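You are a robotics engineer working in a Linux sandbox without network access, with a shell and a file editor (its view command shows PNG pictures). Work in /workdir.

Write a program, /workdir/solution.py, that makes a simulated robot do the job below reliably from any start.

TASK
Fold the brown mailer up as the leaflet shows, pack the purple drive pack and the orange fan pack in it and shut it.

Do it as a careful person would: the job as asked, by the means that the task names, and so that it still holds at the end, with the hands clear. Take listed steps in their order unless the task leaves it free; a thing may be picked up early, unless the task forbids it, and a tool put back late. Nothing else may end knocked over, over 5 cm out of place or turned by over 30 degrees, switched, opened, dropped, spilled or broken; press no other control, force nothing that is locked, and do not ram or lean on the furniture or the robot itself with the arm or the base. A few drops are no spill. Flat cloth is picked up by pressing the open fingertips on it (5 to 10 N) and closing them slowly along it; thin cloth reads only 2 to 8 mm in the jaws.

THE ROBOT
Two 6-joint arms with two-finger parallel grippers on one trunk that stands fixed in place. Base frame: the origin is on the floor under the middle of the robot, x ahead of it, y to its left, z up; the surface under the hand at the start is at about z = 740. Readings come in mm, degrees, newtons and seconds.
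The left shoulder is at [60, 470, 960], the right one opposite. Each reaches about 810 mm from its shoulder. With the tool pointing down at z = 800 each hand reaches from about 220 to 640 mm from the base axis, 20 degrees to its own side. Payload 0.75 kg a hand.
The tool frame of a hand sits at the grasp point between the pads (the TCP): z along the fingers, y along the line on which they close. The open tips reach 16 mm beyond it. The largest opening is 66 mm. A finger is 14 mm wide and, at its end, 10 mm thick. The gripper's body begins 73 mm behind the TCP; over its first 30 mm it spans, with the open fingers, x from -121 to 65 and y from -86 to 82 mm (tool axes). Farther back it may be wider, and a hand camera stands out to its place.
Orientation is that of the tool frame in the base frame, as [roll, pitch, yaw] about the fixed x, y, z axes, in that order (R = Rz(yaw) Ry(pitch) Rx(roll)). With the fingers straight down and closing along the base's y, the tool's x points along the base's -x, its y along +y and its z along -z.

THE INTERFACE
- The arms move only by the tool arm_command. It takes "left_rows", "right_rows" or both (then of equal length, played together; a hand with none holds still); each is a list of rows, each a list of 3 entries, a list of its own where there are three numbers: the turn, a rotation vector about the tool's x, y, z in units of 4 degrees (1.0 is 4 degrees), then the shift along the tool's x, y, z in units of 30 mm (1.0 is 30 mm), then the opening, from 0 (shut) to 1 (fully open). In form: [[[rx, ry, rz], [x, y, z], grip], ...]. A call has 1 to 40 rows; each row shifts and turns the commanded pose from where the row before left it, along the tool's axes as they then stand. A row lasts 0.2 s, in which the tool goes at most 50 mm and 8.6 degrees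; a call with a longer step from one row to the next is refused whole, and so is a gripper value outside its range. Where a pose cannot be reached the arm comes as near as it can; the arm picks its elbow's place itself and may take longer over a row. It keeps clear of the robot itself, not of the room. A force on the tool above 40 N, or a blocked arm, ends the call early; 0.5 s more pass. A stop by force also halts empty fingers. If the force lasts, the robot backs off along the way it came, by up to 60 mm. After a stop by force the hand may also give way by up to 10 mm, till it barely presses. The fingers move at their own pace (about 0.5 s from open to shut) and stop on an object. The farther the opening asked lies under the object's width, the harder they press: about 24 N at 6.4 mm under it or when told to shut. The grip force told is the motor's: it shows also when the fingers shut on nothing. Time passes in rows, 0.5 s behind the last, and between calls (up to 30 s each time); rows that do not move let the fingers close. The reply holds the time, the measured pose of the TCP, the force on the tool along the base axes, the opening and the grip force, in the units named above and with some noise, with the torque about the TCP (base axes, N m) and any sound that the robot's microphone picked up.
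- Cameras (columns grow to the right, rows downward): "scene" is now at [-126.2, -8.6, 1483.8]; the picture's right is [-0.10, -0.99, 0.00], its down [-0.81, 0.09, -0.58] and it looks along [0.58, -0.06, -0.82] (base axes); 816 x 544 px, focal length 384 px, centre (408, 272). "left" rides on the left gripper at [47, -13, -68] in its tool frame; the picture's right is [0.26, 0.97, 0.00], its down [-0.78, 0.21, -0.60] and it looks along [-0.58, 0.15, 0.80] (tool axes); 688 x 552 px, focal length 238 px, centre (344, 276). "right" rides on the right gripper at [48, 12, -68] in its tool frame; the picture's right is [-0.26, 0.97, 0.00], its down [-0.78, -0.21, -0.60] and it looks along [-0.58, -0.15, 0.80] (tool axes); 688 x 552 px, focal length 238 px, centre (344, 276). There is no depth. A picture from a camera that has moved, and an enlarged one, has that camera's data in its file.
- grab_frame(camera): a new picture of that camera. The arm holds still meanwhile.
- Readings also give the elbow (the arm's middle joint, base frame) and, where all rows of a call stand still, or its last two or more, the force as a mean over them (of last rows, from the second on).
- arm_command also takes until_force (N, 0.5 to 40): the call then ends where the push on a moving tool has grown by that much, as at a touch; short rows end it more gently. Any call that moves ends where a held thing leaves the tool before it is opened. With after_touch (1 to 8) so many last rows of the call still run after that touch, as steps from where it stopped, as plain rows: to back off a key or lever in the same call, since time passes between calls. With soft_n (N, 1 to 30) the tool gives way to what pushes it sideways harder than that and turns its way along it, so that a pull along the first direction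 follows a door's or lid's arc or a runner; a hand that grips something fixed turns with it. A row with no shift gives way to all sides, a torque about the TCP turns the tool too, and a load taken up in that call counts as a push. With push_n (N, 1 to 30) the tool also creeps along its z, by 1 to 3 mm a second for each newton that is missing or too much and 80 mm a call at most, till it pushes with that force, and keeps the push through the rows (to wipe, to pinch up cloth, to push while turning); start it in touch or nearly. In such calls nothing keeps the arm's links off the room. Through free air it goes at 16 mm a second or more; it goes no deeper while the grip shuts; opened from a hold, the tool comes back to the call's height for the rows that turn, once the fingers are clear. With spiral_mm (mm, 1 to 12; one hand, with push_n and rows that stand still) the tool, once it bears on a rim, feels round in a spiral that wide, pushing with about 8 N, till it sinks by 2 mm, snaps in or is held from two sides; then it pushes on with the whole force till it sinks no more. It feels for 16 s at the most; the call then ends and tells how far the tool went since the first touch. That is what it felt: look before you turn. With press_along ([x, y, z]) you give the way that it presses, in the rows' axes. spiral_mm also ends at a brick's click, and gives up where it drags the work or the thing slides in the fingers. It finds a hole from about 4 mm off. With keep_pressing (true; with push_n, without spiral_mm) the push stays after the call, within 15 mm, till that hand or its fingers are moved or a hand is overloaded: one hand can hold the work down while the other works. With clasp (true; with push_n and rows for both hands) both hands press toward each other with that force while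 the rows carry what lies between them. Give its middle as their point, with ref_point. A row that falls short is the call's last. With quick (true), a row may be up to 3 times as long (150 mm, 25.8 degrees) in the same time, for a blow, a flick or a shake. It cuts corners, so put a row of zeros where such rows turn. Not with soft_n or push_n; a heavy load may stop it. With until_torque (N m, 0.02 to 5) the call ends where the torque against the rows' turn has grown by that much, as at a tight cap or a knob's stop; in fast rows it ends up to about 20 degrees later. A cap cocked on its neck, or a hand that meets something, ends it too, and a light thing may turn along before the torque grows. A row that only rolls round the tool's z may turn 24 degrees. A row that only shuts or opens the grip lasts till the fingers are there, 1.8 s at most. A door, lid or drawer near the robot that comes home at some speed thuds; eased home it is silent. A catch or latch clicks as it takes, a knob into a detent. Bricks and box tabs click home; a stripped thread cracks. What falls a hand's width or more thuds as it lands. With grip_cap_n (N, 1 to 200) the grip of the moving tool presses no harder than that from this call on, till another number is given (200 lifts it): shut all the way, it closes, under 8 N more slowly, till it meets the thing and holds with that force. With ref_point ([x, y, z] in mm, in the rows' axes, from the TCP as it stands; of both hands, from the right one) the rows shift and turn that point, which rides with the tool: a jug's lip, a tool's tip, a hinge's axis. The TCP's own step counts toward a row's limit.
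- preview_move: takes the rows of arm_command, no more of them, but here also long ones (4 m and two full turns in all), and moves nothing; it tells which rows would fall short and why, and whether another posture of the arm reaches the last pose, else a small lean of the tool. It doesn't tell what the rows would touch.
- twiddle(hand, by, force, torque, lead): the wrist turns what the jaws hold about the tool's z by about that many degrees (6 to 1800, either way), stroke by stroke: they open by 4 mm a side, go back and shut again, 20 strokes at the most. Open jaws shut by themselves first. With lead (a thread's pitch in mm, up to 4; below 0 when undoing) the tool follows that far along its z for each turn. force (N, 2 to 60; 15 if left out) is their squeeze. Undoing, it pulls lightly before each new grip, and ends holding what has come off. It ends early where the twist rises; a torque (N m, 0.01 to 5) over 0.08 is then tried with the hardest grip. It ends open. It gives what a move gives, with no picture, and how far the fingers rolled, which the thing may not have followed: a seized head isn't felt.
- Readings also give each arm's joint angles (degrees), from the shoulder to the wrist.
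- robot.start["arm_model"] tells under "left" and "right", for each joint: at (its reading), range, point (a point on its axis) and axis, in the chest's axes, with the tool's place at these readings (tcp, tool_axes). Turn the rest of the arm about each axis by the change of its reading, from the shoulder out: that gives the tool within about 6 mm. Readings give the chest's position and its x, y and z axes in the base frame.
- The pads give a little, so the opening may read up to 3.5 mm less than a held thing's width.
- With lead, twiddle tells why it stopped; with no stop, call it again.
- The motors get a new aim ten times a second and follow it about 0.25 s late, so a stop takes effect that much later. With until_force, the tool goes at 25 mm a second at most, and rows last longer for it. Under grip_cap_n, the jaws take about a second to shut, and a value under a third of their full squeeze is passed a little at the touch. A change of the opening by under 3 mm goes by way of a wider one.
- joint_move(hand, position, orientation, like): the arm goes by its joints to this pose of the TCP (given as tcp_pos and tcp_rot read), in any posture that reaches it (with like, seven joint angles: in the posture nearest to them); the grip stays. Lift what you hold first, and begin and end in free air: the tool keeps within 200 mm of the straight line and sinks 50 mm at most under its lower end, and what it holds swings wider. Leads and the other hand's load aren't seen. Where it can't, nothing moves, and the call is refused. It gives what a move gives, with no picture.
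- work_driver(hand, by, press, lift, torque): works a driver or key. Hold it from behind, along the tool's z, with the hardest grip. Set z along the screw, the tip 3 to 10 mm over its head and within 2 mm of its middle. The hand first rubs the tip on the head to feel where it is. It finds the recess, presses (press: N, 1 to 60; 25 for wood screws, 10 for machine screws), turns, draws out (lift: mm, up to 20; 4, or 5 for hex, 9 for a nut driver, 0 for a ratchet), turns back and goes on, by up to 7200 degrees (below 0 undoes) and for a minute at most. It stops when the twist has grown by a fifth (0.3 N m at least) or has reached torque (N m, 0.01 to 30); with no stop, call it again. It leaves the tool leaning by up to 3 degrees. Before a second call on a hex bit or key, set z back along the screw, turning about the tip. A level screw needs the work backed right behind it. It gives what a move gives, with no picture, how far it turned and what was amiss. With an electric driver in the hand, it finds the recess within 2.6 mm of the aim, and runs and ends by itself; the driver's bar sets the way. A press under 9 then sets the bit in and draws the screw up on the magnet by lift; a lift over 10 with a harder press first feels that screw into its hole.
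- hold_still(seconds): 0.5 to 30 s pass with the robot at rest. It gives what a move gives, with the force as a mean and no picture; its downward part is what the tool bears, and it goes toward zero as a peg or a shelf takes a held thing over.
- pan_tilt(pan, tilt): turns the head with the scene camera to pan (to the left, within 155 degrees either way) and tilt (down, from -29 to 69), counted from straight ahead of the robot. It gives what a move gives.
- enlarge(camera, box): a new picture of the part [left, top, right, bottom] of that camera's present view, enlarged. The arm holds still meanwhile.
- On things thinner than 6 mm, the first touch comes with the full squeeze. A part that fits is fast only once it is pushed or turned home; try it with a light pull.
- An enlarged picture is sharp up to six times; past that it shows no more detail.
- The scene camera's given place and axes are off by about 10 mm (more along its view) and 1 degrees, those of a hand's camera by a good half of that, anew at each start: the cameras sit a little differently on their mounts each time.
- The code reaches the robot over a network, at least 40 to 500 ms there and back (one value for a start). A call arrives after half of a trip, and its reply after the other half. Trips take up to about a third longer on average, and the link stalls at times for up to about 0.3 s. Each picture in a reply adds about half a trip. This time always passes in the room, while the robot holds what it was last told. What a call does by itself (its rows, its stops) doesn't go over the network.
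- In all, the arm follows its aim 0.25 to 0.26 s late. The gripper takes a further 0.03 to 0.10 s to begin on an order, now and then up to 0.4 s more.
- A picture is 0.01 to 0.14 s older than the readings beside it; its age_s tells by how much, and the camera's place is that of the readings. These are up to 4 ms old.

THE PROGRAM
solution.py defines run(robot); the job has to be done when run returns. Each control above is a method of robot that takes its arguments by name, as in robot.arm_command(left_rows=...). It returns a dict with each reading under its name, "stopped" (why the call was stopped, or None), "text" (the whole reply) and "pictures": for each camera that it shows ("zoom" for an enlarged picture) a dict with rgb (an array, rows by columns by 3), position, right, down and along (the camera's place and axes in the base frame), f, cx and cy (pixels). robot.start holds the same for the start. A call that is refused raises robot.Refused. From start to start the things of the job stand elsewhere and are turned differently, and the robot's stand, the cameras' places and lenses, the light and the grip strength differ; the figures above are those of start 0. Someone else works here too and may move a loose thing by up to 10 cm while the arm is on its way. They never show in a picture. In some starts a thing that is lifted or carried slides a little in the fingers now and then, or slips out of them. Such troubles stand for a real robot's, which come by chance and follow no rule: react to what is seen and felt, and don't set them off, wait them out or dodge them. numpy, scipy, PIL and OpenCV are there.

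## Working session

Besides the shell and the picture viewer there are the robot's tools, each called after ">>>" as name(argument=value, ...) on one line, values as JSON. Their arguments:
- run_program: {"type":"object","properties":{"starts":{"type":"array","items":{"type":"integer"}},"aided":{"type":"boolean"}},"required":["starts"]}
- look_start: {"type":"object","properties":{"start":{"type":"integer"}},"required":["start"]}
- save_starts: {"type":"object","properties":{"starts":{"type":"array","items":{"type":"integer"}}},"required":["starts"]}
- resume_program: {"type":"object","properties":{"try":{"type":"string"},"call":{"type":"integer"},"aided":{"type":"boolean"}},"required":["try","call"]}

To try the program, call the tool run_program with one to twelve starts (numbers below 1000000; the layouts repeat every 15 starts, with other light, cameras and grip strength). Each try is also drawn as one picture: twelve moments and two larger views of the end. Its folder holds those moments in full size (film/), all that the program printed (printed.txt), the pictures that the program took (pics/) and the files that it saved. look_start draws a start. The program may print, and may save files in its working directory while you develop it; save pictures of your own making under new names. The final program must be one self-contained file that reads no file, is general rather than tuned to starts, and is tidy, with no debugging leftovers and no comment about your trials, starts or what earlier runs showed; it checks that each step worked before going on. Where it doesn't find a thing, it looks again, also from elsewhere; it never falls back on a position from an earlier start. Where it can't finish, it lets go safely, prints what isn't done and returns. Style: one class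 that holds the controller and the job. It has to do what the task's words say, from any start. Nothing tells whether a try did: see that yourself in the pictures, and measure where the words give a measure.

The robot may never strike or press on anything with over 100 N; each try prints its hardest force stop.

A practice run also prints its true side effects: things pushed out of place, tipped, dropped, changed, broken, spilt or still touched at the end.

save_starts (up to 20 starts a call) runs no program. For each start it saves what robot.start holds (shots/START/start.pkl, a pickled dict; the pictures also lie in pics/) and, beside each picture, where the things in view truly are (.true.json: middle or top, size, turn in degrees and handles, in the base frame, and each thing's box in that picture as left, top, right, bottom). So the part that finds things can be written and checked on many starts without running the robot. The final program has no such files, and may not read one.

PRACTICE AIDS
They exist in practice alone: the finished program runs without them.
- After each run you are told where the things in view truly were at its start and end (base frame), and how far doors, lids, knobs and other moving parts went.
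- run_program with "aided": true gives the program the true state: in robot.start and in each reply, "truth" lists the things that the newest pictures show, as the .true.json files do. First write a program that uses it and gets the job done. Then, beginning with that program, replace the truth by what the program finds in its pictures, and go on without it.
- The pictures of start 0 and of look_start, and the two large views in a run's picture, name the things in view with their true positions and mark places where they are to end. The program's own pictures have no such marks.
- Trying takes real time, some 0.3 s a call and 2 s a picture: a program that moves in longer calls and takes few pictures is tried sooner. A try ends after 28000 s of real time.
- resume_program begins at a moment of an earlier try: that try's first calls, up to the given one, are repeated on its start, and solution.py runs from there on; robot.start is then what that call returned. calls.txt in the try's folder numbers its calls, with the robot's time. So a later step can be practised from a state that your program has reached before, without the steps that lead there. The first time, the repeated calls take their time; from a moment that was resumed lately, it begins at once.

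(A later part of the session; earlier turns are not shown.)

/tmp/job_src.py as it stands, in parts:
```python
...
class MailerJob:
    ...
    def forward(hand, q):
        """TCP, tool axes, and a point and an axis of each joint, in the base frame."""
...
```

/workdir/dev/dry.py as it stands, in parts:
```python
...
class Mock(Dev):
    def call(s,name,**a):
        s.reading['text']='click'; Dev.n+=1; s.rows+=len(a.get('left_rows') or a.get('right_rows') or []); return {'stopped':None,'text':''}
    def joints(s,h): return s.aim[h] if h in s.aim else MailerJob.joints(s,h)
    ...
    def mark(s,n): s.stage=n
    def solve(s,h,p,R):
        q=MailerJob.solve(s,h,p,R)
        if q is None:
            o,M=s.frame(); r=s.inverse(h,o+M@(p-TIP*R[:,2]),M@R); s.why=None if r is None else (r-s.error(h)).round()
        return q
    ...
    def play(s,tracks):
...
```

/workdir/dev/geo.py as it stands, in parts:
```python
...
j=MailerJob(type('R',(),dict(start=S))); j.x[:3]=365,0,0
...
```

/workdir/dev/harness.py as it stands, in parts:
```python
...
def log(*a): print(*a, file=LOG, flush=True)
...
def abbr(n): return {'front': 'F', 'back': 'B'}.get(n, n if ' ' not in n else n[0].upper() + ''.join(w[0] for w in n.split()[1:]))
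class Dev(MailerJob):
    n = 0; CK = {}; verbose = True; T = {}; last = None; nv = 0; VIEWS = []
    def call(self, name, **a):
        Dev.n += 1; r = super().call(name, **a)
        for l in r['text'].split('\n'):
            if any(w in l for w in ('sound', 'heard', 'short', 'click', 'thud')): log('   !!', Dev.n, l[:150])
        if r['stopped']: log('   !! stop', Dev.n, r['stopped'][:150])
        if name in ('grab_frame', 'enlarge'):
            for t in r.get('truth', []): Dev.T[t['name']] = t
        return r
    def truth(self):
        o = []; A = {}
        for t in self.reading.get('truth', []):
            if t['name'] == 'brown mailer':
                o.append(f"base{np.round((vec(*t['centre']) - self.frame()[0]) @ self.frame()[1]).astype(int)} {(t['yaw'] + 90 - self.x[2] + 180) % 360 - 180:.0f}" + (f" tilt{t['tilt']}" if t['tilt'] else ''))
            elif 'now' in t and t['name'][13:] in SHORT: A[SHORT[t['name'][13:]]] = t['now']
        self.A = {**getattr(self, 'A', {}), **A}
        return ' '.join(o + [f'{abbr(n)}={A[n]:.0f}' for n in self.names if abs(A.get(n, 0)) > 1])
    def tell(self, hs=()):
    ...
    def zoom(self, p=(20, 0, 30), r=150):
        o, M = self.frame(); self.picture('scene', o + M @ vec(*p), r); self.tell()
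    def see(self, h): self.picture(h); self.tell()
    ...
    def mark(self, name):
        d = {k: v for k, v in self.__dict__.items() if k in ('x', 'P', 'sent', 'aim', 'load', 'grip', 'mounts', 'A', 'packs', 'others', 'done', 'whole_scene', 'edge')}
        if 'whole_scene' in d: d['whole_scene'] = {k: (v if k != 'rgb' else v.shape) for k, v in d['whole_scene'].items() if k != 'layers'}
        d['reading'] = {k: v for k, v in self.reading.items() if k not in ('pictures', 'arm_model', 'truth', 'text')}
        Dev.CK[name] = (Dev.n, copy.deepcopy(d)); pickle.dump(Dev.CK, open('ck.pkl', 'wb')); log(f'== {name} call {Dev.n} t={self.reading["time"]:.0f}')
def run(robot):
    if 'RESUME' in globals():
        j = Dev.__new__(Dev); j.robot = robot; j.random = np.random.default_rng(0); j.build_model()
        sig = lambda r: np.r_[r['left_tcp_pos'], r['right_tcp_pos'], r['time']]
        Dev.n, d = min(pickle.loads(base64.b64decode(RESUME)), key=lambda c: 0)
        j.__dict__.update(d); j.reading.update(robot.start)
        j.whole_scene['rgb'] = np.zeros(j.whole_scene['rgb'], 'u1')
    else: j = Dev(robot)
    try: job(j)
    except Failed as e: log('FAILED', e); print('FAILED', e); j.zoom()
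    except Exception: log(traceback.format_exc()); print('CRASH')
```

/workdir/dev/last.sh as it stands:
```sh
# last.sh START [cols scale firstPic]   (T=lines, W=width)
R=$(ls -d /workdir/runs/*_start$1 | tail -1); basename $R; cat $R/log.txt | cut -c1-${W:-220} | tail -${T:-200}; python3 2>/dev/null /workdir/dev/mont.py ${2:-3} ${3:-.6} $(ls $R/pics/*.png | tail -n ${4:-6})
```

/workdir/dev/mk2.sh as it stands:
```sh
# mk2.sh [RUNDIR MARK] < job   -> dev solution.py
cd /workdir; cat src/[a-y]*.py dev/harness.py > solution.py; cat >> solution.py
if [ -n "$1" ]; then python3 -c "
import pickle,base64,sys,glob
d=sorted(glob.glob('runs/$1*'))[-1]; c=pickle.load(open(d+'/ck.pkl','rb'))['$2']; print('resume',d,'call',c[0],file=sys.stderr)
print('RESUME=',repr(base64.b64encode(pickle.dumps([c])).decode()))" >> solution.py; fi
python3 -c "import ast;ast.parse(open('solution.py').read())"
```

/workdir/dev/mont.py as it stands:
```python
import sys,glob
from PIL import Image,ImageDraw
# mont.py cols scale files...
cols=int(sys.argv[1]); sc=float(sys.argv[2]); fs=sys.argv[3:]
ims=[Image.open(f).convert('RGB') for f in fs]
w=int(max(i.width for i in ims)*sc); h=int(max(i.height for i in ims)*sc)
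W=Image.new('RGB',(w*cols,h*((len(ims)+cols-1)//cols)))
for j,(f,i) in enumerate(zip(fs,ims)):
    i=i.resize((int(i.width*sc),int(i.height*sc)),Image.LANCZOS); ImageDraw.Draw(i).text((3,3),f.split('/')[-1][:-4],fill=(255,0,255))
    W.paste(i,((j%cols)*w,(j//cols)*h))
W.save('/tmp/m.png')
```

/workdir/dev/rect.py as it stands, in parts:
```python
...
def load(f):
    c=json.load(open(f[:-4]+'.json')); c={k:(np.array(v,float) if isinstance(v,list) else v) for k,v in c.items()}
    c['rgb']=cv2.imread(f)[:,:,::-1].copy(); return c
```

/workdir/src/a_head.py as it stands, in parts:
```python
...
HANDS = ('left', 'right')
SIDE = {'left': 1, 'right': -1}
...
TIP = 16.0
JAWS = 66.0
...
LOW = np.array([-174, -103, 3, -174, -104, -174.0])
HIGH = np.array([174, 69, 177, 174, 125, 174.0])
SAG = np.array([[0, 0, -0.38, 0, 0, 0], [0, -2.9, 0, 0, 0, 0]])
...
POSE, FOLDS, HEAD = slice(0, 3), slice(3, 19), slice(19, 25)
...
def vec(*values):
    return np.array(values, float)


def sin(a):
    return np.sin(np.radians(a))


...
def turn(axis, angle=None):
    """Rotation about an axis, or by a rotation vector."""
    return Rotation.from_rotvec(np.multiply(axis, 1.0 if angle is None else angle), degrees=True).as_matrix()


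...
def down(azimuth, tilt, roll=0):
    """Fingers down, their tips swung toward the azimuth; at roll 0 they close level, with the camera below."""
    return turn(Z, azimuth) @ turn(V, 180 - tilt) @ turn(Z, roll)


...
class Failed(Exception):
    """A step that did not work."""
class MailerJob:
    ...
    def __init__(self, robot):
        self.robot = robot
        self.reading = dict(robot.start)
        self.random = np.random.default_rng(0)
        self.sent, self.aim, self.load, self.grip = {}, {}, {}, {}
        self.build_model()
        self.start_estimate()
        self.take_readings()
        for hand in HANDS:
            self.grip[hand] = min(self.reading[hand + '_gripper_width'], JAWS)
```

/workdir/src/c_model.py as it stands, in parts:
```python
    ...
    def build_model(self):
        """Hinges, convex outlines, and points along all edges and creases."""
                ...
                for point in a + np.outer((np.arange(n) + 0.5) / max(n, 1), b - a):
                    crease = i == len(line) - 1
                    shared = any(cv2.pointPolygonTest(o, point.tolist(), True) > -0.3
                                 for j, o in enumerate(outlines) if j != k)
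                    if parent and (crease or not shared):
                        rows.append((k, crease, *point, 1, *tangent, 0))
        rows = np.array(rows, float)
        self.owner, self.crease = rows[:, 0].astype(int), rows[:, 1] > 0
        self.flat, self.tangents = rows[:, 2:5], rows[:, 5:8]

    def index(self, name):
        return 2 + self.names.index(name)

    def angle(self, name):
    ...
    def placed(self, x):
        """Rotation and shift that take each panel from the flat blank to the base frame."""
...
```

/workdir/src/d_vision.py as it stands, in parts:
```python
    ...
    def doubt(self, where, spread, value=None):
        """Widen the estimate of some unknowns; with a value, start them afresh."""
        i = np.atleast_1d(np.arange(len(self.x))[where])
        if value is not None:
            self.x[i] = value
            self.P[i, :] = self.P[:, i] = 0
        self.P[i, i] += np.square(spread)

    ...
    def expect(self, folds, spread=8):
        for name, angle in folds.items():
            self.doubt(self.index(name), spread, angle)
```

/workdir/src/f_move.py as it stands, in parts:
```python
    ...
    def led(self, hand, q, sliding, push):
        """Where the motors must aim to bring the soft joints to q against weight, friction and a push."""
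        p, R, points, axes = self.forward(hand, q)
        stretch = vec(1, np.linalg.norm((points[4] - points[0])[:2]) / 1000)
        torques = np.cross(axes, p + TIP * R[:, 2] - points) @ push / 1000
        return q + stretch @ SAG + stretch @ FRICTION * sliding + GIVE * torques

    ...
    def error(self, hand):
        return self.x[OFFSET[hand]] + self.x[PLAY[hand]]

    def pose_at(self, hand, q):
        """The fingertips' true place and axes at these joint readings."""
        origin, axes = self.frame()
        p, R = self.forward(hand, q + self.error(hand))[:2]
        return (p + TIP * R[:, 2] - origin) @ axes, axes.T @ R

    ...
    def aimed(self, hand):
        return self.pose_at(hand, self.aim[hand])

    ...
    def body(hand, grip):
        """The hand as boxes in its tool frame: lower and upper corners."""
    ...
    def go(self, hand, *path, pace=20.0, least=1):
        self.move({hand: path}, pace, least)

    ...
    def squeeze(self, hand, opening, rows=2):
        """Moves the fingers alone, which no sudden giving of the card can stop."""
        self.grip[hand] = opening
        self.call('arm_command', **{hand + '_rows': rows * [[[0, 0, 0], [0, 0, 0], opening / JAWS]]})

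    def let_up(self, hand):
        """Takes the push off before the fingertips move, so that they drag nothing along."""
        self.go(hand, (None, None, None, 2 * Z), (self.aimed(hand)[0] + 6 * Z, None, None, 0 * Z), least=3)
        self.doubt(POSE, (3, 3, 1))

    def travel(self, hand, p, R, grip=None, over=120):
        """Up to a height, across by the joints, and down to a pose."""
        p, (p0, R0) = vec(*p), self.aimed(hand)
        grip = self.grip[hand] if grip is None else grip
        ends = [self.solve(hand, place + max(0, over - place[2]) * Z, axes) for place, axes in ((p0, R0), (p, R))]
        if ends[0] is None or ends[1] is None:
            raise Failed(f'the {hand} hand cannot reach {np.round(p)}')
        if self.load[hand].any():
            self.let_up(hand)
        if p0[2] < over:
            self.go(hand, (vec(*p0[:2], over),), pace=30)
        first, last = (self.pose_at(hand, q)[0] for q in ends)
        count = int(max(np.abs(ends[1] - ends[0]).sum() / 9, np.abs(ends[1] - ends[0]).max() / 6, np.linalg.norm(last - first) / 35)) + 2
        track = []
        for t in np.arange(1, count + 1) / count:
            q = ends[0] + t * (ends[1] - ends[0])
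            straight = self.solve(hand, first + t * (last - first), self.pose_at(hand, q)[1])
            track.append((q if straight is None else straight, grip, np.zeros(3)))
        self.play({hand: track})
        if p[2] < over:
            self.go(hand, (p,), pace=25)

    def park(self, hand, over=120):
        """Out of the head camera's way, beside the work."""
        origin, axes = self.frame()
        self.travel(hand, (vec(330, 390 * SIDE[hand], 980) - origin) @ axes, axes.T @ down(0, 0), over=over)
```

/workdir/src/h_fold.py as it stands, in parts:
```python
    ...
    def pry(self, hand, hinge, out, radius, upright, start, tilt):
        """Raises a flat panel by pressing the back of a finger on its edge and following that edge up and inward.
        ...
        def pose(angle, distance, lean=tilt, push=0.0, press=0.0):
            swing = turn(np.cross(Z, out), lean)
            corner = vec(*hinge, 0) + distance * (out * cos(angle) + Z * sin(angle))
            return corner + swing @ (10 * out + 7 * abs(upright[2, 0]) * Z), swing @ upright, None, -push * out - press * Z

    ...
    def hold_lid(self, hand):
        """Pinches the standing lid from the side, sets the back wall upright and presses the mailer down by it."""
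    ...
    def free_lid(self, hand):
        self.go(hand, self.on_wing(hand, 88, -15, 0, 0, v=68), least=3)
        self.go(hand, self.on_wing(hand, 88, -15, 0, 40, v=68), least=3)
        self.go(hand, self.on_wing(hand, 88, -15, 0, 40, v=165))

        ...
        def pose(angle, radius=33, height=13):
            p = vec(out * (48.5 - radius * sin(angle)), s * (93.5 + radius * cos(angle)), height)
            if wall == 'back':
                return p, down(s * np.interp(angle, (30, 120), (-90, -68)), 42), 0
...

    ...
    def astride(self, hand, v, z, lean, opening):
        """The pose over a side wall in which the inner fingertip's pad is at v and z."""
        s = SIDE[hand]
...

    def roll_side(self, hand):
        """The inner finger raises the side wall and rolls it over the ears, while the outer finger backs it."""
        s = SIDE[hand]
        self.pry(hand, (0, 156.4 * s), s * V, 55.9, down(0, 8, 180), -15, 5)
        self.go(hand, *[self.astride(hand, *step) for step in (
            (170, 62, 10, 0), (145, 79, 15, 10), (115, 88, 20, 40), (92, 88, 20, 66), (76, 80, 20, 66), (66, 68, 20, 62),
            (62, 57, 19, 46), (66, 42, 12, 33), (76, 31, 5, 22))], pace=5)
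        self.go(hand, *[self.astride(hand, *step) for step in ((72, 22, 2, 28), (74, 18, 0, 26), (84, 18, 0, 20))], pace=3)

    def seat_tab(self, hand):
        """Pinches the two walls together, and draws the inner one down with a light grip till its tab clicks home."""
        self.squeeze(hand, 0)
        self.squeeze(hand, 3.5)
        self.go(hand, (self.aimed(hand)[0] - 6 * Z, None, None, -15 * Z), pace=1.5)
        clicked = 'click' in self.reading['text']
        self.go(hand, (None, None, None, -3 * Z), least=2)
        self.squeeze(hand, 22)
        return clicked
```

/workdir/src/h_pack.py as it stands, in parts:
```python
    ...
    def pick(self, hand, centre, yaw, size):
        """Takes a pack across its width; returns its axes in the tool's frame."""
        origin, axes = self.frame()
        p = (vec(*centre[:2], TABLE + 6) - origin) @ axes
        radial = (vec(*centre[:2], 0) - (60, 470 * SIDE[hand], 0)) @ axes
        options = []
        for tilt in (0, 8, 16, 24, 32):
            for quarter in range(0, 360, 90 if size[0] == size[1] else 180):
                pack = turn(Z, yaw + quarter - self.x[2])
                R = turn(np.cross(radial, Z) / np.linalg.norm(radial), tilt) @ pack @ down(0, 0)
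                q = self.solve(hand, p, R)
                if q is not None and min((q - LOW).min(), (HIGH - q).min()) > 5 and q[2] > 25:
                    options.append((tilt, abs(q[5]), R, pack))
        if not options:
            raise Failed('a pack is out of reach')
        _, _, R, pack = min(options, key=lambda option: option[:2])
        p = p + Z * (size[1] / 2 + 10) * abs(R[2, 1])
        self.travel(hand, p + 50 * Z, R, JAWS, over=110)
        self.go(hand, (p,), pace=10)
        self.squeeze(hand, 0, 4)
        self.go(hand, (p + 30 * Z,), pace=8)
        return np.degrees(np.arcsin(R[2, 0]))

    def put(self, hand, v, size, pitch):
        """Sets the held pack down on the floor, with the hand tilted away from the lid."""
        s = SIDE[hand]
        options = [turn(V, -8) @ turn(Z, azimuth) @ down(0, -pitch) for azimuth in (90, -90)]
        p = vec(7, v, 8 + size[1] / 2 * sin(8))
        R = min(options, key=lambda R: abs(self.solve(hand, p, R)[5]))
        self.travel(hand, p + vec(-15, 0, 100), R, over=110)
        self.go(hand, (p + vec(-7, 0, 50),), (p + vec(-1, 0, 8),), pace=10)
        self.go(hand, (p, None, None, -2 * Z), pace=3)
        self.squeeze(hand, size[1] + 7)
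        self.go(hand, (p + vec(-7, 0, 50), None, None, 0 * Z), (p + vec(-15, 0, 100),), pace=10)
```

```bash
cd /workdir; python3 - <<'E'
s=open('src/f_move.py').read()
a=s.index("    def travel(self"); b=s.index("    def park(self")
s=s[:a]+'''    def room(self, hand, q, grip):
        """The gap between a hand, with what it holds, and the mailer."""
        Rs, ts = self.placed(self.x)
        p, R = self.forward(hand, q + self.error(hand))[:2]
        points = (np.einsum('nij,nj->ni', Rs[self.skin[0]], self.skin[1]) + ts[self.skin[0]] - p) @ R
        low, high = self.body(hand, grip)
        if self.held[hand] is not None:
            low, high = np.vstack([low, TIP * Z - self.held[hand]]), np.vstack([high, TIP * Z + self.held[hand]])
        return np.linalg.norm(np.maximum(0, np.maximum(low[:, None] - points, points - high[:, None])), axis=2).min()

    def route(self, hand, places, first, last):
        """Joints along straight lines through places, as the wrist turns by its joints from first to last; or None."""
        lengths = np.cumsum(np.r_[0, np.linalg.norm(np.diff(places, axis=0), axis=1) + 1])
        count = int(max(np.abs(last - first).sum() / 9, np.abs(last - first).max() / 6, lengths[-1] / 30)) + 2
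        route = []
        for t in np.arange(1, count + 1) / count:
            q = first + t * (last - first)
            place = vec(*[np.interp(t * lengths[-1], lengths, k) for k in np.transpose(places)])
            straight = self.solve(hand, place, self.pose_at(hand, q)[1])
            if straight is None and len(places) > 2:
                return None
            route.append(q if straight is None else straight)
        return route

    def travel(self, hand, p, R, grip=None, over=120):
        """Up to a height, across by a way that is clear of the mailer, and down to a pose."""
        if self.load[hand].any():
            self.let_up(hand)
        p, (p0, R0) = vec(*p), self.aimed(hand)
        grip = self.grip[hand] if grip is None else grip
        first, last = (place + max(0, over - place[2]) * Z for place in (p0, p))
        ends = self.solve(hand, first, R0), self.solve(hand, last, R)
        if ends[0] is None or ends[1] is None:
            raise Failed(f'the {hand} hand cannot reach {np.round(p)}')
        wanted, best = min(20, *(self.room(hand, q, grip) - 2 for q in ends)), (-1, None)
        for detour in ((), [(-20, 230, 130)], [(-20, 150, 200)], [(-50, 100, 130), (0, 280, 130)], [(-20, 60, 240)], [(140, 260, 150)]):
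            detour = sorted((vec(*place) * (1, SIDE[hand], 1) for place in detour), key=lambda place: np.linalg.norm(place - first))
            route = self.route(hand, [first, *detour, last], *ends)
            gap = min(self.room(hand, q, max(grip, self.grip[hand])) for q in route) if route else -1
            best = max(best, (gap, route), key=lambda option: option[0])
            if gap >= wanted:
                break
        if best[0] < min(wanted, 4):
            raise Failed(f'the {hand} hand has no clear way to {np.round(p)}')
        if p0[2] < over:
            self.go(hand, (first,), pace=30)
        self.play({hand: [(q, grip, np.zeros(3)) for q in best[1]]})
        if p[2] < over:
            self.go(hand, (p,), pace=25)

'''+s[b:]
open('src/f_move.py','w').write(s)
s=open('src/c_model.py').read()
s=s.replace('''        self.flat, self.tangents = rows[:, 2:5], rows[:, 5:8]
''','''        self.flat, self.tangents = rows[:, 2:5], rows[:, 5:8]
        grid = np.mgrid[-105:255:10, -215:216:10, 1:2].reshape(3, -1).T
        owner, index = np.nonzero([(grid[:, :2] @ normals.T <= limits).all(1) for normals, limits in self.hulls])
        self.skin = np.r_[self.owner[::2], owner], np.r_[self.flat[::2], grid[index]]
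''')
open('src/c_model.py','w').write(s)
s=open('src/a_head.py').read()
s=s.replace("        self.build_model()\n","        self.held = dict.fromkeys(HANDS)\n        self.build_model()\n")
open('src/a_head.py','w').write(s)
s=open('dev/harness.py').read()
s=s.replace("j.random = np.random.default_rng(0); j.build_model()","j.random = np.random.default_rng(0); j.held = dict.fromkeys(HANDS); j.build_model()").replace("'grip', 'mounts',","'grip', 'held', 'mounts',")
open('dev/harness.py','w').write(s)
s=open('src/h_fold.py').read()
a=s.index("    def roll_side(self"); b=s.index("    def seat_tab(self")
s=s[:a]+'''    def steps(self, hand, *steps, pace=5):
        for step in steps:
            self.go(hand, self.astride(hand, *step), pace=pace)

    def raise_side(self, hand):
        """Raises a side wall, and presses its narrow top down flat so that the upper of its two creases folds first."""
        s = SIDE[hand]
        self.pry(hand, (0, 156.4 * s), s * V, 55.9, down(0, 8, 180), -15, 5)
        self.steps(hand, (170, 62, 10, 0), (145, 79, 15, 0), (115, 88, 20, 0), (100, 88, 20, 0))
        self.steps(hand, (140, 95, 20, 0), (210, 85, 20, 0), (210, 25, 20, 0), pace=12)
        self.steps(hand, (175, 28, 20, 0), (150, 38, 20, 0), (128, 45, 20, 0), (111, 46, 20, 0), (108, 58, 20, 0), (96, 63, 20, 0))
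        self.go(hand, self.astride(hand, 95, 59, 15, 0) + (-15 * Z,), pace=2, least=4)
        self.go(hand, self.astride(hand, 95, 58, -6, 0), pace=2, least=4)
        self.call('hold_still', seconds=10)
        self.go(hand, (None, None, None, 0 * Z), least=3)
        self.steps(hand, (105, 85, 10, 0), (140, 105, 20, 30), pace=8)

    def roll_side(self, hand):
        """The inner finger rolls the side wall over the ears, while the outer finger backs it."""
        self.steps(hand, (115, 88, 20, 40), (92, 88, 20, 66), (76, 80, 20, 66), (66, 68, 20, 62),
                   (62, 57, 19, 46), (66, 42, 12, 33), (76, 31, 5, 22))
        self.steps(hand, (72, 22, 2, 28), (74, 18, 0, 26), (84, 18, 0, 20), pace=3)

'''+s[b:]
open('src/h_fold.py','w').write(s)
s=open('src/h_pack.py').read()
a=s.index("        radial = (vec"); b=s.index("    def put(self")
s=s[:a]+'''        options = []
        for quarter in range(0, 360, 90 if size[0] == size[1] else 180):
            for pitch in range(-20, 21, 4):
                for roll in range(-6, 7, 2):
                    R = turn(Z, yaw + quarter - self.x[2]) @ turn(U, roll) @ down(0, pitch)
                    q = self.solve(hand, p, R)
                    if q is not None and min((q - LOW).min(), (HIGH - q).min()) > 3 and q[2] > 20:
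                        options.append((abs(pitch) + 3 * abs(roll) + abs(q[5]) / 100, R))
        if not options:
            raise Failed('a pack is out of reach')
        R = min(options, key=lambda option: option[0])[1]
        p[2] = 3 + 7 * abs(R[2, 0]) + (size[1] / 2 + 10) * abs(R[2, 1])
        self.travel(hand, p + 50 * Z, R, JAWS, over=110)
        self.go(hand, (p + 4 * Z,), (p, None, size[1] + 12), pace=10)
        self.squeeze(hand, 0, 4)
        self.held[hand] = vec(size[0] / 2, size[1] / 2, size[2])
        self.go(hand, (p + 30 * Z,), pace=8)
        return np.degrees(np.arcsin(R[2, 0]))

'''+s[b:]
s=s.replace("        self.squeeze(hand, size[1] + 7)\n","        self.squeeze(hand, size[1] + 7)\n        self.held[hand] = None\n").replace("p = vec(7, v, 8 + size[1] / 2 * sin(8))","p = vec(7, v, 5 + size[1] / 2 * sin(8))").replace("down(0, -pitch)","down(0, pitch)")
open('src/h_pack.py','w').write(s)
E
python3 -c "
import sys; sys.path.insert(0,'dev')
from geo import *
print(down(0,10)[2,0])"
cat > /tmp/job.py <<'E'
def job(j):
    j.verbose=False
    def look(): j.doubt(POSE,(5,5,2.5)); j.look('scene')
    j.expect({'left outer':90,'left top':90,'left inner':90},1)
    j.free_lid('right'); j.park('right'); look()
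    j.hold_lid('left'); look(); j.mark('held'); j.verbose=True
    j.raise_side('right'); j.roll_side('right'); c=j.seat_tab('right'); log('click',c); j.go('right',(vec(0,-93,90),None,None,0*Z))
    if not c: return
    j.expect({'right outer':90,'right top':90,'right inner':90},1); j.verbose=False
    j.park('right'); j.free_lid('left'); j.park('left'); look(); j.mark('box'); j.verbose=True
    for h,c,yaw,size,v in (('right',(399,-386),79,(50,50,17),-55),('left',(620,278),66,(105,38,16),28.5)):
        pitch=j.pick(h,c,yaw,size); log('pitch',pitch); j.see(h); j.put(h,v,size,pitch); j.park(h); look()
    j.zoom(); j.mark('packed')
E
bash dev/mk2.sh 040 side1 < /tmp/job.py; python3 dev/dry.py
```

```text
-0.1736481776669303
[400.   4.  -5.] 174s  r cube/Rw -3 [857, 1041]; r cube/lid -2 [857, 1041]; r rail/lid -7 [896, 1046]; l limit -2 [882, 1046, 1]; l rail/lid -7 [896, 1046]resume runs/040_start10 call 172
```

```bash
cd /workdir; sed -i 's/return np.degrees(np.arcsin(R\[2, 0\]))/return -np.degrees(np.arcsin(R[2, 0]))/' src/h_pack.py; bash dev/mk2.sh 040 side1 < /tmp/job.py; python3 dev/dry.py
```

```text
[400.   4.  -5.] 174s  r cube/Rw -3 [857, 1041]; r cube/lid -2 [857, 1041]; r rail/lid -7 [896, 1046]; l limit -2 [882, 1046, 1]; l rail/lid -7 [896, 1046]resume runs/040_start10 call 172
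```

>>> resume_program(try="040_start10", call=172, aided=true)

```text
start 10: the program ran to its end; ended at 689 s after 57 calls; force stops 0; side effects: return box lid is still touched; return box left dust is still touched; picture: runs/042_start10/film.png
truly, at the start (base frame, mm): brown mailer middle [392.0, 6.0, 741.0], turned -96.0 degrees; purple drive pack middle [620.0, 278.0, 748.0], turned 66.0 degrees; brown mailer inside top [396.0, 6.0, 742.0], turned -96.0 degrees; orange fan pack middle [399.0, -386.0, 748.0], turned 79.0 degrees; brown mailer right front ear middle [306.0, -100.0, 741.0], turned to -0.0 degrees (shut 90.0, open 0.0); brown mailer right wall top middle [376.0, -147.0, 741.0], turned to -0.0 degrees (shut 90.0, open 0.0); brown mailer right inner wall middle [373.0, -177.0, 741.0], turned to -0.0 degrees (shut 90.0, open 0.0); brown mailer right outer wall middle [379.0, -117.0, 741.0], turned to -0.0 degrees (shut 90.0, open 0.0); brown mailer right back ear middle [455.0, -115.0, 741.0], turned to 0.0 degrees (shut 90.0, open 0.0); brown mailer front wall middle [316.0, 14.0, 741.0], turned to 0.0 degrees (shut 90.0, open 0.0); brown mailer back wall middle [468.0, -2.0, 741.0], turned to -0.0 degrees (shut 90.0, open 0.0); brown mailer right lid wing middle [533.0, -117.0, 741.0], turned to 0.0 degrees (shut 90.0, open 0.0); brown mailer lid middle [543.0, -10.0, 741.0], turned to -0.0 degrees (shut 90.0, open 0.0); brown mailer left front ear middle [330.0, 128.0, 741.0], turned to -0.0 degrees (shut 90.0, open 0.0); brown mailer left outer wall middle [405.0, 130.0, 741.0], turned to -0.0 degrees (shut 90.0, open 0.0); black adapter pack middle [603.0, -237.0, 748.0], turned -55.0 degrees
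truly, at the end (base frame, mm): brown mailer middle [389.0, 6.0, 746.0], turned -95.0 degrees; purple drive pack middle [620.0, 278.0, 748.0], turned 66.0 degrees; brown mailer inside top [393.0, 6.0, 746.0], turned -95.0 degrees; orange fan pack middle [399.0, -386.0, 748.0], turned 79.0 degrees; brown mailer left lid wing middle [479.0, 107.0, 840.0], turned to -0.2 degrees (shut 90.0, open 0.0); brown mailer right inner wall middle [384.0, -98.0, 804.0], turned to 80.4 degrees (shut 90.0, open 0.0); brown mailer right wall top middle [381.0, -124.0, 793.0], turned to 29.2 degrees (shut 90.0, open 0.0); brown mailer right lid wing middle [458.0, -109.0, 841.0], turned to -0.4 degrees (shut 90.0, open 0.0); brown mailer right back ear middle [413.0, -90.0, 772.0], turned to 88.4 degrees (shut 90.0, open 0.0); brown mailer right front ear middle [352.0, -85.0, 777.0], turned to 87.1 degrees (shut 90.0, open 0.0); brown mailer right outer wall middle [380.0, -106.0, 769.0], turned to 52.4 degrees (shut 90.0, open 0.0); brown mailer lid middle [468.0, -1.0, 839.0], turned to -11.7 degrees (shut 90.0, open 0.0); brown mailer left wall top middle [403.0, 99.0, 801.0], turned to 88.9 degrees (shut 90.0, open 0.0); brown mailer left back ear middle [431.0, 96.0, 771.0], turned to 89.3 degrees (shut 90.0, open 0.0); brown mailer left inner wall middle [400.0, 97.0, 774.0], turned to 90.3 degrees (shut 90.0, open 0.0); brown mailer tuck flap middle [497.0, -3.0, 906.0], turned to 0.1 degrees (shut 90.0, open 0.0)
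truly, parts that move: brown mailer right front ear turns from 90 (shut) to 0 (open) degrees: -0 at the start, -0 to 112.4 on the way, 87.1 at the end; brown mailer right wall top turns from 90 (shut) to 0 (open) degrees: -0 at the start, -0 to 55.2 on the way, 29.2 at the end; brown mailer right inner wall turns from 90 (shut) to 0 (open) degrees: -0 at the start, -0.1 to 138.8 on the way, 80.4 at the end; brown mailer right outer wall turns from 90 (shut) to 0 (open) degrees: -0 at the start, -0.1 to 92.5 on the way, 52.4 at the end; brown mailer right back ear turns from 90 (shut) to 0 (open) degrees: 0 at the start, 0 to 132.2 on the way, 88.4 at the end; brown mailer front wall turns from 90 (shut) to 0 (open) degrees: 0 at the start, 0 to 84 on the way, 83.9 at the end; brown mailer back wall turns from 90 (shut) to 0 (open) degrees: -0 at the start, -0 to 88 on the way, 83 at the end; brown mailer right lid wing turns from 90 (shut) to 0 (open) degrees: 0 at the start, -0.4 to 0 on the way, -0.4 at the end
```

```bash
cd /workdir; W=400 T=120 bash dev/last.sh 10 3 .6 6 | sed -E 's/ L(fe|be|o|t|i)=(89|90)//g; s/ R(fe|be)=(8[6-9]|90)//g; s/lid=-2[12]//; s/F=84//' | cut -c1-140
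```

```text
042_start10
#179 v0 scene 0.85 pose[399.6   8.   -6.4] d[-0.3  4.1 -1.4] | base[ 0 -1  1] 0 | EST F=88 Lfe=84 Lbe=83
#183 v1 left 0.51 pose[399.8   8.1  -6.5] d[ 0.2  0.1 -0.1] | base[-1 -1  1] 0  B=84 lid=-18 | EST F=88 Lfe=84 Lbe=83
#187 v2 scene 0.88 pose[398.5   7.7  -5.9] d[-1.2 -0.4  0.6] | base[ 2 -1  1] -0  B=88  | EST F=88 Lfe=84 Lbe=83
== held call 187 t=586
#190 v3 right 0.84 pose[398.5   7.7  -5.9] d[ 0.  -0.1 -0. ] | base[ 1 -1  1] -0 B=88  | EST F=88 Lfe=84 Lbe=83
#191 r[   0 -228    5] e[-0.6  0.7  2.5] F[-1 -1 -1] w0.0 | 
#192 r[   0 -228    4] e[-0.3  0.6  2.8] F[-2 -3  4] w0.0 | 
#193 r[   0 -222    4] e[-0.4  1.2  2.9] F[-3 -9  5] w0.0 | base[ 1 -1  1] -0 B=88 
#194 r[   0 -195   42] e[0.6 1.9 3.4] F[ 1 -1 -1] w0.0 | base[1 0 1] -0  Rt=12 Ri=47
#195 r[   0 -170   62] e[1.1 2.1 3. ] F[ 1  1 -1] w0.0 | base[1 0 1] -0  Ro=11 Rt=12 Ri=61
#196 r[   0 -145   79] e[-0.2  3.2  3.6] F[2 2 0] w0.0 | base[0 0 1] -0  Ro=31 Rt=11 Ri=64
#197 r[   0 -115   88] e[-0.3  2.2  4. ] F[ 0 -2 -1] w0.0 | base[0 0 1] -0  Ro=51 Rt=11 Ri=62
#198 r[   0 -100   88] e[0.1 1.6 4. ] F[-1 -2  0] w0.0 | base[0 0 1] -0  Ro=59 Rt=10 Ri=64
#199 r[   0 -140   95] e[0.1 1.4 2.2] F[ 1 -1 -1] w0.0 | base[0 0 1] -0  Ro=46 Rt=5 Ri=48
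#200 r[   0 -210   85] e[-1.  1.  2.] F[-2 -2 -1] w0.0 | base[0 0 1] -0 B=88  Ro=26 Rt=1 Ri=35
#201 r[   0 -210   25] e[-0.2  0.8  2.5] F[-1 -1 -1] w0.0 | base[0 0 1] -0 B=88  Ro=26 Rt=1 Ri=35
#202 r[   0 -175   28] e[1.  1.7 3.7] F[ 0  0 -1] w0.0 | base[0 0 1] -0  Ro=32 Rt=2 Ri=37
#203 r[   0 -150   38] e[0.6 2.9 3.7] F[1 0 1] w0.0 | base[0 0 1] -0  Ro=45 Rt=4 Ri=47
#204 r[   0 -128   45] e[0.4 2.6 3.3] F[ 0 -2 -1] w0.0 | base[0 0 1] -0  Ro=66 Rt=2 Ri=36
#205 r[   0 -111   46] e[0.4 2.6 3.7] F[ 1  1 -1] w0.0 | base[0 0 1] -0  Ro=85 Rt=1 Ri=35
#206 r[   0 -108   58] e[-0.7  1.3  0.6] F[ 1  1 -2] w0.0 | base[0 0 1] -0  Ro=88 Rt=1 Ri=35
#207 r[  0 -96  63] e[ 1.1 -3.9 -0.9] F[-3 -8 -1] w0.0 | base[0 1 2] -0 tilt1 lid=-20 Rfe=99 Rbe=118 Ro=91 Rt=6 Ri=35
#208 r[  0 -95  59] e[ -7.8 -11.2 -20.8] F[0 1 1] w0.0 | base[0 1 1] -0 lid=-20 Ro=85 Rt=2 Ri=39
#209 r[  0 -95  58] e[ -5.7  -9.  -18.2] F[-1 -3  2] w0.0 | base[0 1 1] -0 lid=-20 Rfe=99 Rbe=106 Ro=91 Rt=12 Ri=54
#211 r[  0 -95  58] e[-0.6 -3.1 -4.7] F[ 1  0 -2] w0.0 | base[-6  5 10] -0 tilt10 lid=-9 Lw=1 Rfe=112 Rbe=132 Ro=92 Rt=8 Ri=51
#212 r[   0 -105   85] e[-0.4  0.9  0.2] F[-1  0 -1] w0.0 | base[-7  5  9] -0 tilt10 lid=-9 Lw=1 Ro=79 Rt=2 Ri=36
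#213 r[   0 -154  100] e[-0.2  0.6  1.4] F[ 1  0 -1] w29.8 | base[-7  4  9] -0 tilt10 lid=-10 Ro=52 Rt=2 Ri=36
#214 r[   0 -134   81] e[0.8 0.9 3. ] F[-1 -2 -1] w39.8 | base[-7  4  9] -0 tilt10 lid=-10 Ro=66 Rt=4 Ri=45
#215 r[   0 -123   77] e[-0.5  2.3  2.8] F[-1  0  0] w65.5 | base[-8  4  8] -0 tilt9 lid=-10 Ro=79 Rt=6 Ri=51
#216 r[   0 -107   69] e[-0.2  1.3  2.3] F[-1 -2  0] w65.6 | base[-8  4  8] -0 tilt9 lid=-10 Ro=87 Rt=8 Ri=60
#217 r[  0 -95  57] e[-0.   1.4  3.8] F[-1 -2  1] w61.7 | base[-8  3  7] -0 tilt7 lid=-10 Ro=90 Rt=12 Ri=77
#218 r[  0 -84  50] e[0.7 1.8 3.1] F[0 0 0] w45.7 | base[-8  3  6] -0 tilt7 lid=-10 Ro=90 Rt=11 Ri=99
#219 r[  0 -82  39] e[0.7 2.9 5.2] F[1 3 1] w33.2 | base[-9  2  6] -0 tilt6  B=83 lid=-11 Ro=87 Rt=10 Ri=121
#220 r[  0 -87  30] e[0.9 3.9 5. ] F[1 3 0] w22.2 | base[-9  2  6] -0 tilt6  B=83 lid=-11 Ro=90 Rt=14 Ri=139
#221 r[  0 -86  22] e[0.6 3.9 5.5] F[-1  2  1] w27.5 | base[-9  1  6] -0 tilt6  B=83 lid=-11 Ro=90 Rt=15 Ri=139
#222 r[  0 -87  18] e[0.2 4.  4.6] F[1 3 0] w27.0 | base[-9  1  7] -0 tilt7  B=83 lid=-10 Ro=90 Rt=20 Ri=137
#223 r[  0 -94  18] e[-0.6  2.1  1.5] F[-1  0 -1] w20.7 | base[-10   0   7] -0 tilt7 B=83 lid=-10 Ro=90 Rt=42 Ri=130
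#224 r[  0 -94  18] e[-1.7  1.7  1.7] F[-2  1 -1] w5.4 | base[-11  -1   8] 1 tilt8 B=83 lid=-9 Ro=90 Rt=53 Ri=127
#225 r[  0 -94  18] e[-1.7  1.7  1.7] F[0 3 0] w5.7 | base[-11  -1   8] 1 tilt8 B=83 lid=-9 Ro=90 Rt=54 Ri=126
#226 r[  0 -94  12] e[-3.4  0.2 -2.2] F[-2 -1 11] w5.7 | base[-10  -3   1] -0 B=83  Ro=90 Rt=55 Ri=124
#227 r[  0 -94  12] e[-2.2  0.1 -1.5] F[0 0 0] w5.7 | base[-9 -3  2] -0 tilt1 B=83 lid=-19 Ro=90 Rt=55 Ri=124
#228 r[  0 -94  12] e[-2.5 -0.5 -1.1] F[-2 -2 -1] w21.7 | base[-9 -3  5] 1 tilt4 B=83 lid=-13 Ro=90 Rt=48 Ri=124
click False
#229 r[  0 -93  90] e[-0.2  1.9  1.9] F[2 5 0] w21.6 | base[-9 -3  6] 1 tilt5 lid=-12 Ro=52 Rt=29 Ri=80
```

```bash
cd /workdir
for r in 02[5-9] 03[0-8]; do for f in runs/${r}_*/log.txt; do grep -hE "^#[0-9]+ [lr]\[ *-?[0-9]+ +-?[0-9]+ +[0-9]\] e" $f | head -4 | cut -d'|' -f1 | sed "s|^|$(echo $f | cut -d/ -f2) |"; done; done 2>/dev/null | head -40
```

```text
025_start10 #35 l[38 -5  8] e[ 0.7 -0.8 -0.4] F[-1 -2  3] w0.0 
025_start10 #36 l[38 -5  7] e[ 0.4 -0.   0.8] F[ 2 -3 18] w0.0 
025_start10 #40 r[-117  -24    2] e[-0.6 -1.3 -1. ] F[-1 -2  1] w0.0 
025_start10 #41 r[-117  -24    1] e[ 0.9 -0.3  0.5] F[ 0  1 10] w0.0 
029_start10 #41 l[ 80 -15   8] e[-0.4  1.   0.3] F[-3  1  1] w0.2 
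029_start10 #42 l[ 80 -15   7] e[0.1 0.8 1. ] F[ 3 -2 17] w0.2 
030_start10 #35 l[40  0  8] e[ 2.  -0.2  0.1] F[ 0 -1  0] w0.0 
030_start10 #36 l[40  0  7] e[0.8 0.6 0.8] F[ 3 -3 16] w0.0 
030_start10 #40 r[-119  -30    6] e[1.2 2.  0.8] F[1 4 0] w0.0 
030_start10 #41 r[-119  -30    4] e[ 0.8 -0.4  0.3] F[-1 -2  8] w0.0 
031_start10 #57 r[155 -10   8] e[ 1.4 -0.6  0. ] F[ 0  0 -1] w0.0 
031_start10 #58 r[155 -10   7] e[ 0.9 -1.4  1.1] F[ 3  3 13] w0.0 
031_start10 #62 l[155 150   6] e[ 1.4 -1.   0.3] F[ 2 -1 -1] w0.2 
031_start10 #63 l[155 150   4] e[-1.1  0.3  0.1] F[-2  2  5] w0.2 
034_start10 #166 l[  0 228   5] e[ 1.6 -1.1  2.1] F[ 1 -2 -1] w0.2 
034_start10 #167 l[  0 228   4] e[-1.9  1.  -0. ] F[0 1 0] w0.2 
034_start10 #168 l[  0 222   4] e[-0.7 -1.2 -0.5] F[1 4 0] w0.2 
```

```bash
cd /workdir; python3 - <<'E'
s=open('src/f_move.py').read()
s=s.replace("return q + stretch @ SAG +","return q + self.trim[hand] + stretch @ SAG +")
s=s.replace('''        self.play({hand: [(q, grip, np.zeros(3)) for q in best[1]]})
        if p[2] < over:
            self.go(hand, (p,), pace=25)
''','''        self.play({hand: [(q, grip, np.zeros(3)) for q in best[1]]})
        self.learn_trim(hand)
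        if p[2] < over:
            self.go(hand, (p,), pace=25)
            self.learn_trim(hand)

    def learn_trim(self, hand):
        """In free air, what the joints fall short of their aim is led by from now on."""
        self.trim[hand] = np.clip(self.trim[hand] + 0.4 * np.clip(self.aim[hand] - self.joints(hand), -0.6, 0.6), -1.5, 1.5)
''')
open('src/f_move.py','w').write(s)
s=open('src/a_head.py').read()
s=s.replace("        self.held = dict.fromkeys(HANDS)\n","        self.held, self.trim = dict.fromkeys(HANDS), dict.fromkeys(HANDS, 0.0)\n")
open('src/a_head.py','w').write(s)
s=open('dev/harness.py').read()
s=s.replace("j.held = dict.fromkeys(HANDS);","j.held = dict.fromkeys(HANDS); j.trim = dict.fromkeys(HANDS, 0.);").replace("'grip', 'held',","'grip', 'trim', 'held',")
s=s.replace("for n in self.names if abs(A.get(n, 0)) > 1])","for n in self.names if n in A and abs(A[n] - Dev.shown.get(n, 0)) > 1.9 and not Dev.shown.update({n: A[n]})])").replace("class Dev(MailerJob):\n    n = 0;","class Dev(MailerJob):\n    shown = {}; n = 0;")
open('dev/harness.py','w').write(s)
s=open('src/h_fold.py').read()
a=s.index("        self.steps(hand, (175, 28"); b=s.index("        self.call('hold_still', seconds=10)\n        self.go(hand, (None, None, None, 0 * Z), least=3)")
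s=s[:a]+'''        self.steps(hand, (175, 28, 20, 0), (150, 38, 20, 0), (128, 45, 20, 0), (112, 48, 15, 0), (110, 60, 8, 0), (106, 71, 4, 0))
        self.steps(hand, (99, 71, 2, 0), (96, 66, 0, 0), (95, 62, 0, 0), pace=2)
        self.go(hand, self.astride(hand, 95, 61, 0, 0) + (-10 * Z - 2 * s * V,), pace=2, least=4)
        self.go(hand, self.astride(hand, 92, 58, 0, 0) + (-20 * Z - 7 * s * V,), pace=2, least=6)
        self.go(hand, self.astride(hand, 92, 58, -5, 0) + (-20 * Z - 2 * s * V,), pace=2, least=3)
'''+s[b:]
open('src/h_fold.py','w').write(s)
E
cat > /tmp/job.py <<'E'
def job(j):
    def look(): j.doubt(POSE,(5,5,2.5)); j.look('scene')
    j.verbose=True
    j.raise_side('right'); j.roll_side('right'); c=j.seat_tab('right'); log('click',c); j.go('right',(vec(0,-93,90),None,None,0*Z))
    if not c: return
    j.expect({'right outer':90,'right top':90,'right inner':90},1); j.verbose=False
    j.park('right'); j.free_lid('left'); j.park('left'); look(); j.mark('box'); j.verbose=True
    for h,c,yaw,size,v in (('right',(399,-386),79,(50,50,17),-55),('left',(620,278),66,(105,38,16),28.5)):
        pitch=j.pick(h,c,yaw,size); log('pitch',pitch); j.see(h); j.put(h,v,size,pitch); j.park(h); look()
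    j.zoom(); j.mark('packed')
E
bash dev/mk2.sh 042 held < /tmp/job.py; python3 dev/dry.py
```

```text
[399.   8.  -6.] 151s  r rail/lid -7 [907, 1051]; l limit -2 [890, 1051, 1]; l rail/lid -7 [907, 1051]resume runs/042_start10 call 187
```

>>> resume_program(try="042_start10", call=187, aided=true)

```text
start 10: the program ran to its end; ended at 804 s after 88 calls; force stops 0; side effects: none; picture: runs/043_start10/film.png
truly, at the start (base frame, mm): brown mailer middle [392.0, 6.0, 741.0], turned -96.0 degrees; purple drive pack middle [620.0, 278.0, 748.0], turned 66.0 degrees; brown mailer inside top [396.0, 6.0, 742.0], turned -96.0 degrees; orange fan pack middle [399.0, -386.0, 748.0], turned 79.0 degrees; brown mailer right front ear middle [306.0, -100.0, 741.0], turned to -0.0 degrees (shut 90.0, open 0.0); brown mailer right wall top middle [376.0, -147.0, 741.0], turned to -0.0 degrees (shut 90.0, open 0.0); brown mailer right inner wall middle [373.0, -177.0, 741.0], turned to -0.0 degrees (shut 90.0, open 0.0); brown mailer right outer wall middle [379.0, -117.0, 741.0], turned to -0.0 degrees (shut 90.0, open 0.0); brown mailer right back ear middle [455.0, -115.0, 741.0], turned to 0.0 degrees (shut 90.0, open 0.0); brown mailer front wall middle [316.0, 14.0, 741.0], turned to 0.0 degrees (shut 90.0, open 0.0); brown mailer back wall middle [468.0, -2.0, 741.0], turned to -0.0 degrees (shut 90.0, open 0.0); brown mailer right lid wing middle [533.0, -117.0, 741.0], turned to 0.0 degrees (shut 90.0, open 0.0); brown mailer lid middle [543.0, -10.0, 741.0], turned to -0.0 degrees (shut 90.0, open 0.0); brown mailer left front ear middle [330.0, 128.0, 741.0], turned to -0.0 degrees (shut 90.0, open 0.0); brown mailer left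 outer wall middle [405.0, 130.0, 741.0], turned to -0.0 degrees (shut 90.0, open 0.0); black adapter pack middle [603.0, -237.0, 748.0], turned -55.0 degrees
truly, at the end (base frame, mm): brown mailer middle [405.0, 2.0, 741.0], turned -95.0 degrees; purple drive pack middle [419.0, 30.0, 750.0], turned -95.0 degrees; brown mailer inside top [409.0, 1.0, 742.0], turned -95.0 degrees; orange fan pack middle [402.0, -55.0, 750.0], turned 174.0 degrees; thumb nut middle [436.0, -477.0, 766.0], turned -90.0 degrees; thumb nut middle [436.0, -513.0, 766.0], turned -90.0 degrees; thumb nut middle [436.0, -549.0, 766.0], turned -90.0 degrees; green memory pack middle [445.0, 276.0, 748.0], turned -12.0 degrees; thumb nut middle [436.0, -585.0, 766.0], turned -90.0 degrees; blue processor pack middle [524.0, -362.0, 748.0], turned -96.0 degrees; white fan plug middle [528.0, -490.0, 758.0], turned -90.0 degrees; brown mailer right lid wing middle [474.0, -113.0, 839.0], turned to -0.3 degrees (shut 90.0, open 0.0); new processor middle [436.0, -642.0, 758.0], turned -87.0 degrees; brown mailer left wall top middle [414.0, 95.0, 797.0], turned to 88.0 degrees (shut 90.0, open 0.0); brown mailer left lid wing middle [495.0, 102.0, 839.0], turned to -0.2 degrees (shut 90.0, open 0.0); brown mailer right wall top middle [397.0, -92.0, 797.0], turned to 88.3 degrees (shut 90.0, open 0.0)
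truly, parts that move: brown mailer right front ear turns from 90 (shut) to 0 (open) degrees: -0 at the start, -0 to 107.3 on the way, 89.3 at the end; brown mailer right wall top turns from 90 (shut) to 0 (open) degrees: -0 at the start, -0 to 99.6 on the way, 88.3 at the end; brown mailer right inner wall turns from 90 (shut) to 0 (open) degrees: -0 at the start, -0.1 to 108.3 on the way, 90.9 at the end; brown mailer right outer wall turns from 90 (shut) to 0 (open) degrees: -0 at the start, -0 to 90.3 on the way, 89.4 at the end; brown mailer right back ear turns from 90 (shut) to 0 (open) degrees: 0 at the start, 0 to 89.7 on the way, 89.3 at the end; brown mailer front wall turns from 90 (shut) to 0 (open) degrees: 0 at the start, 0 to 86.6 on the way, 82.5 at the end; brown mailer back wall turns from 90 (shut) to 0 (open) degrees: -0 at the start, -0 to 88.8 on the way, 82.4 at the end; brown mailer right lid wing turns from 90 (shut) to 0 (open) degrees: 0 at the start, -0.4 to 0 on the way, -0.3 at the end
```

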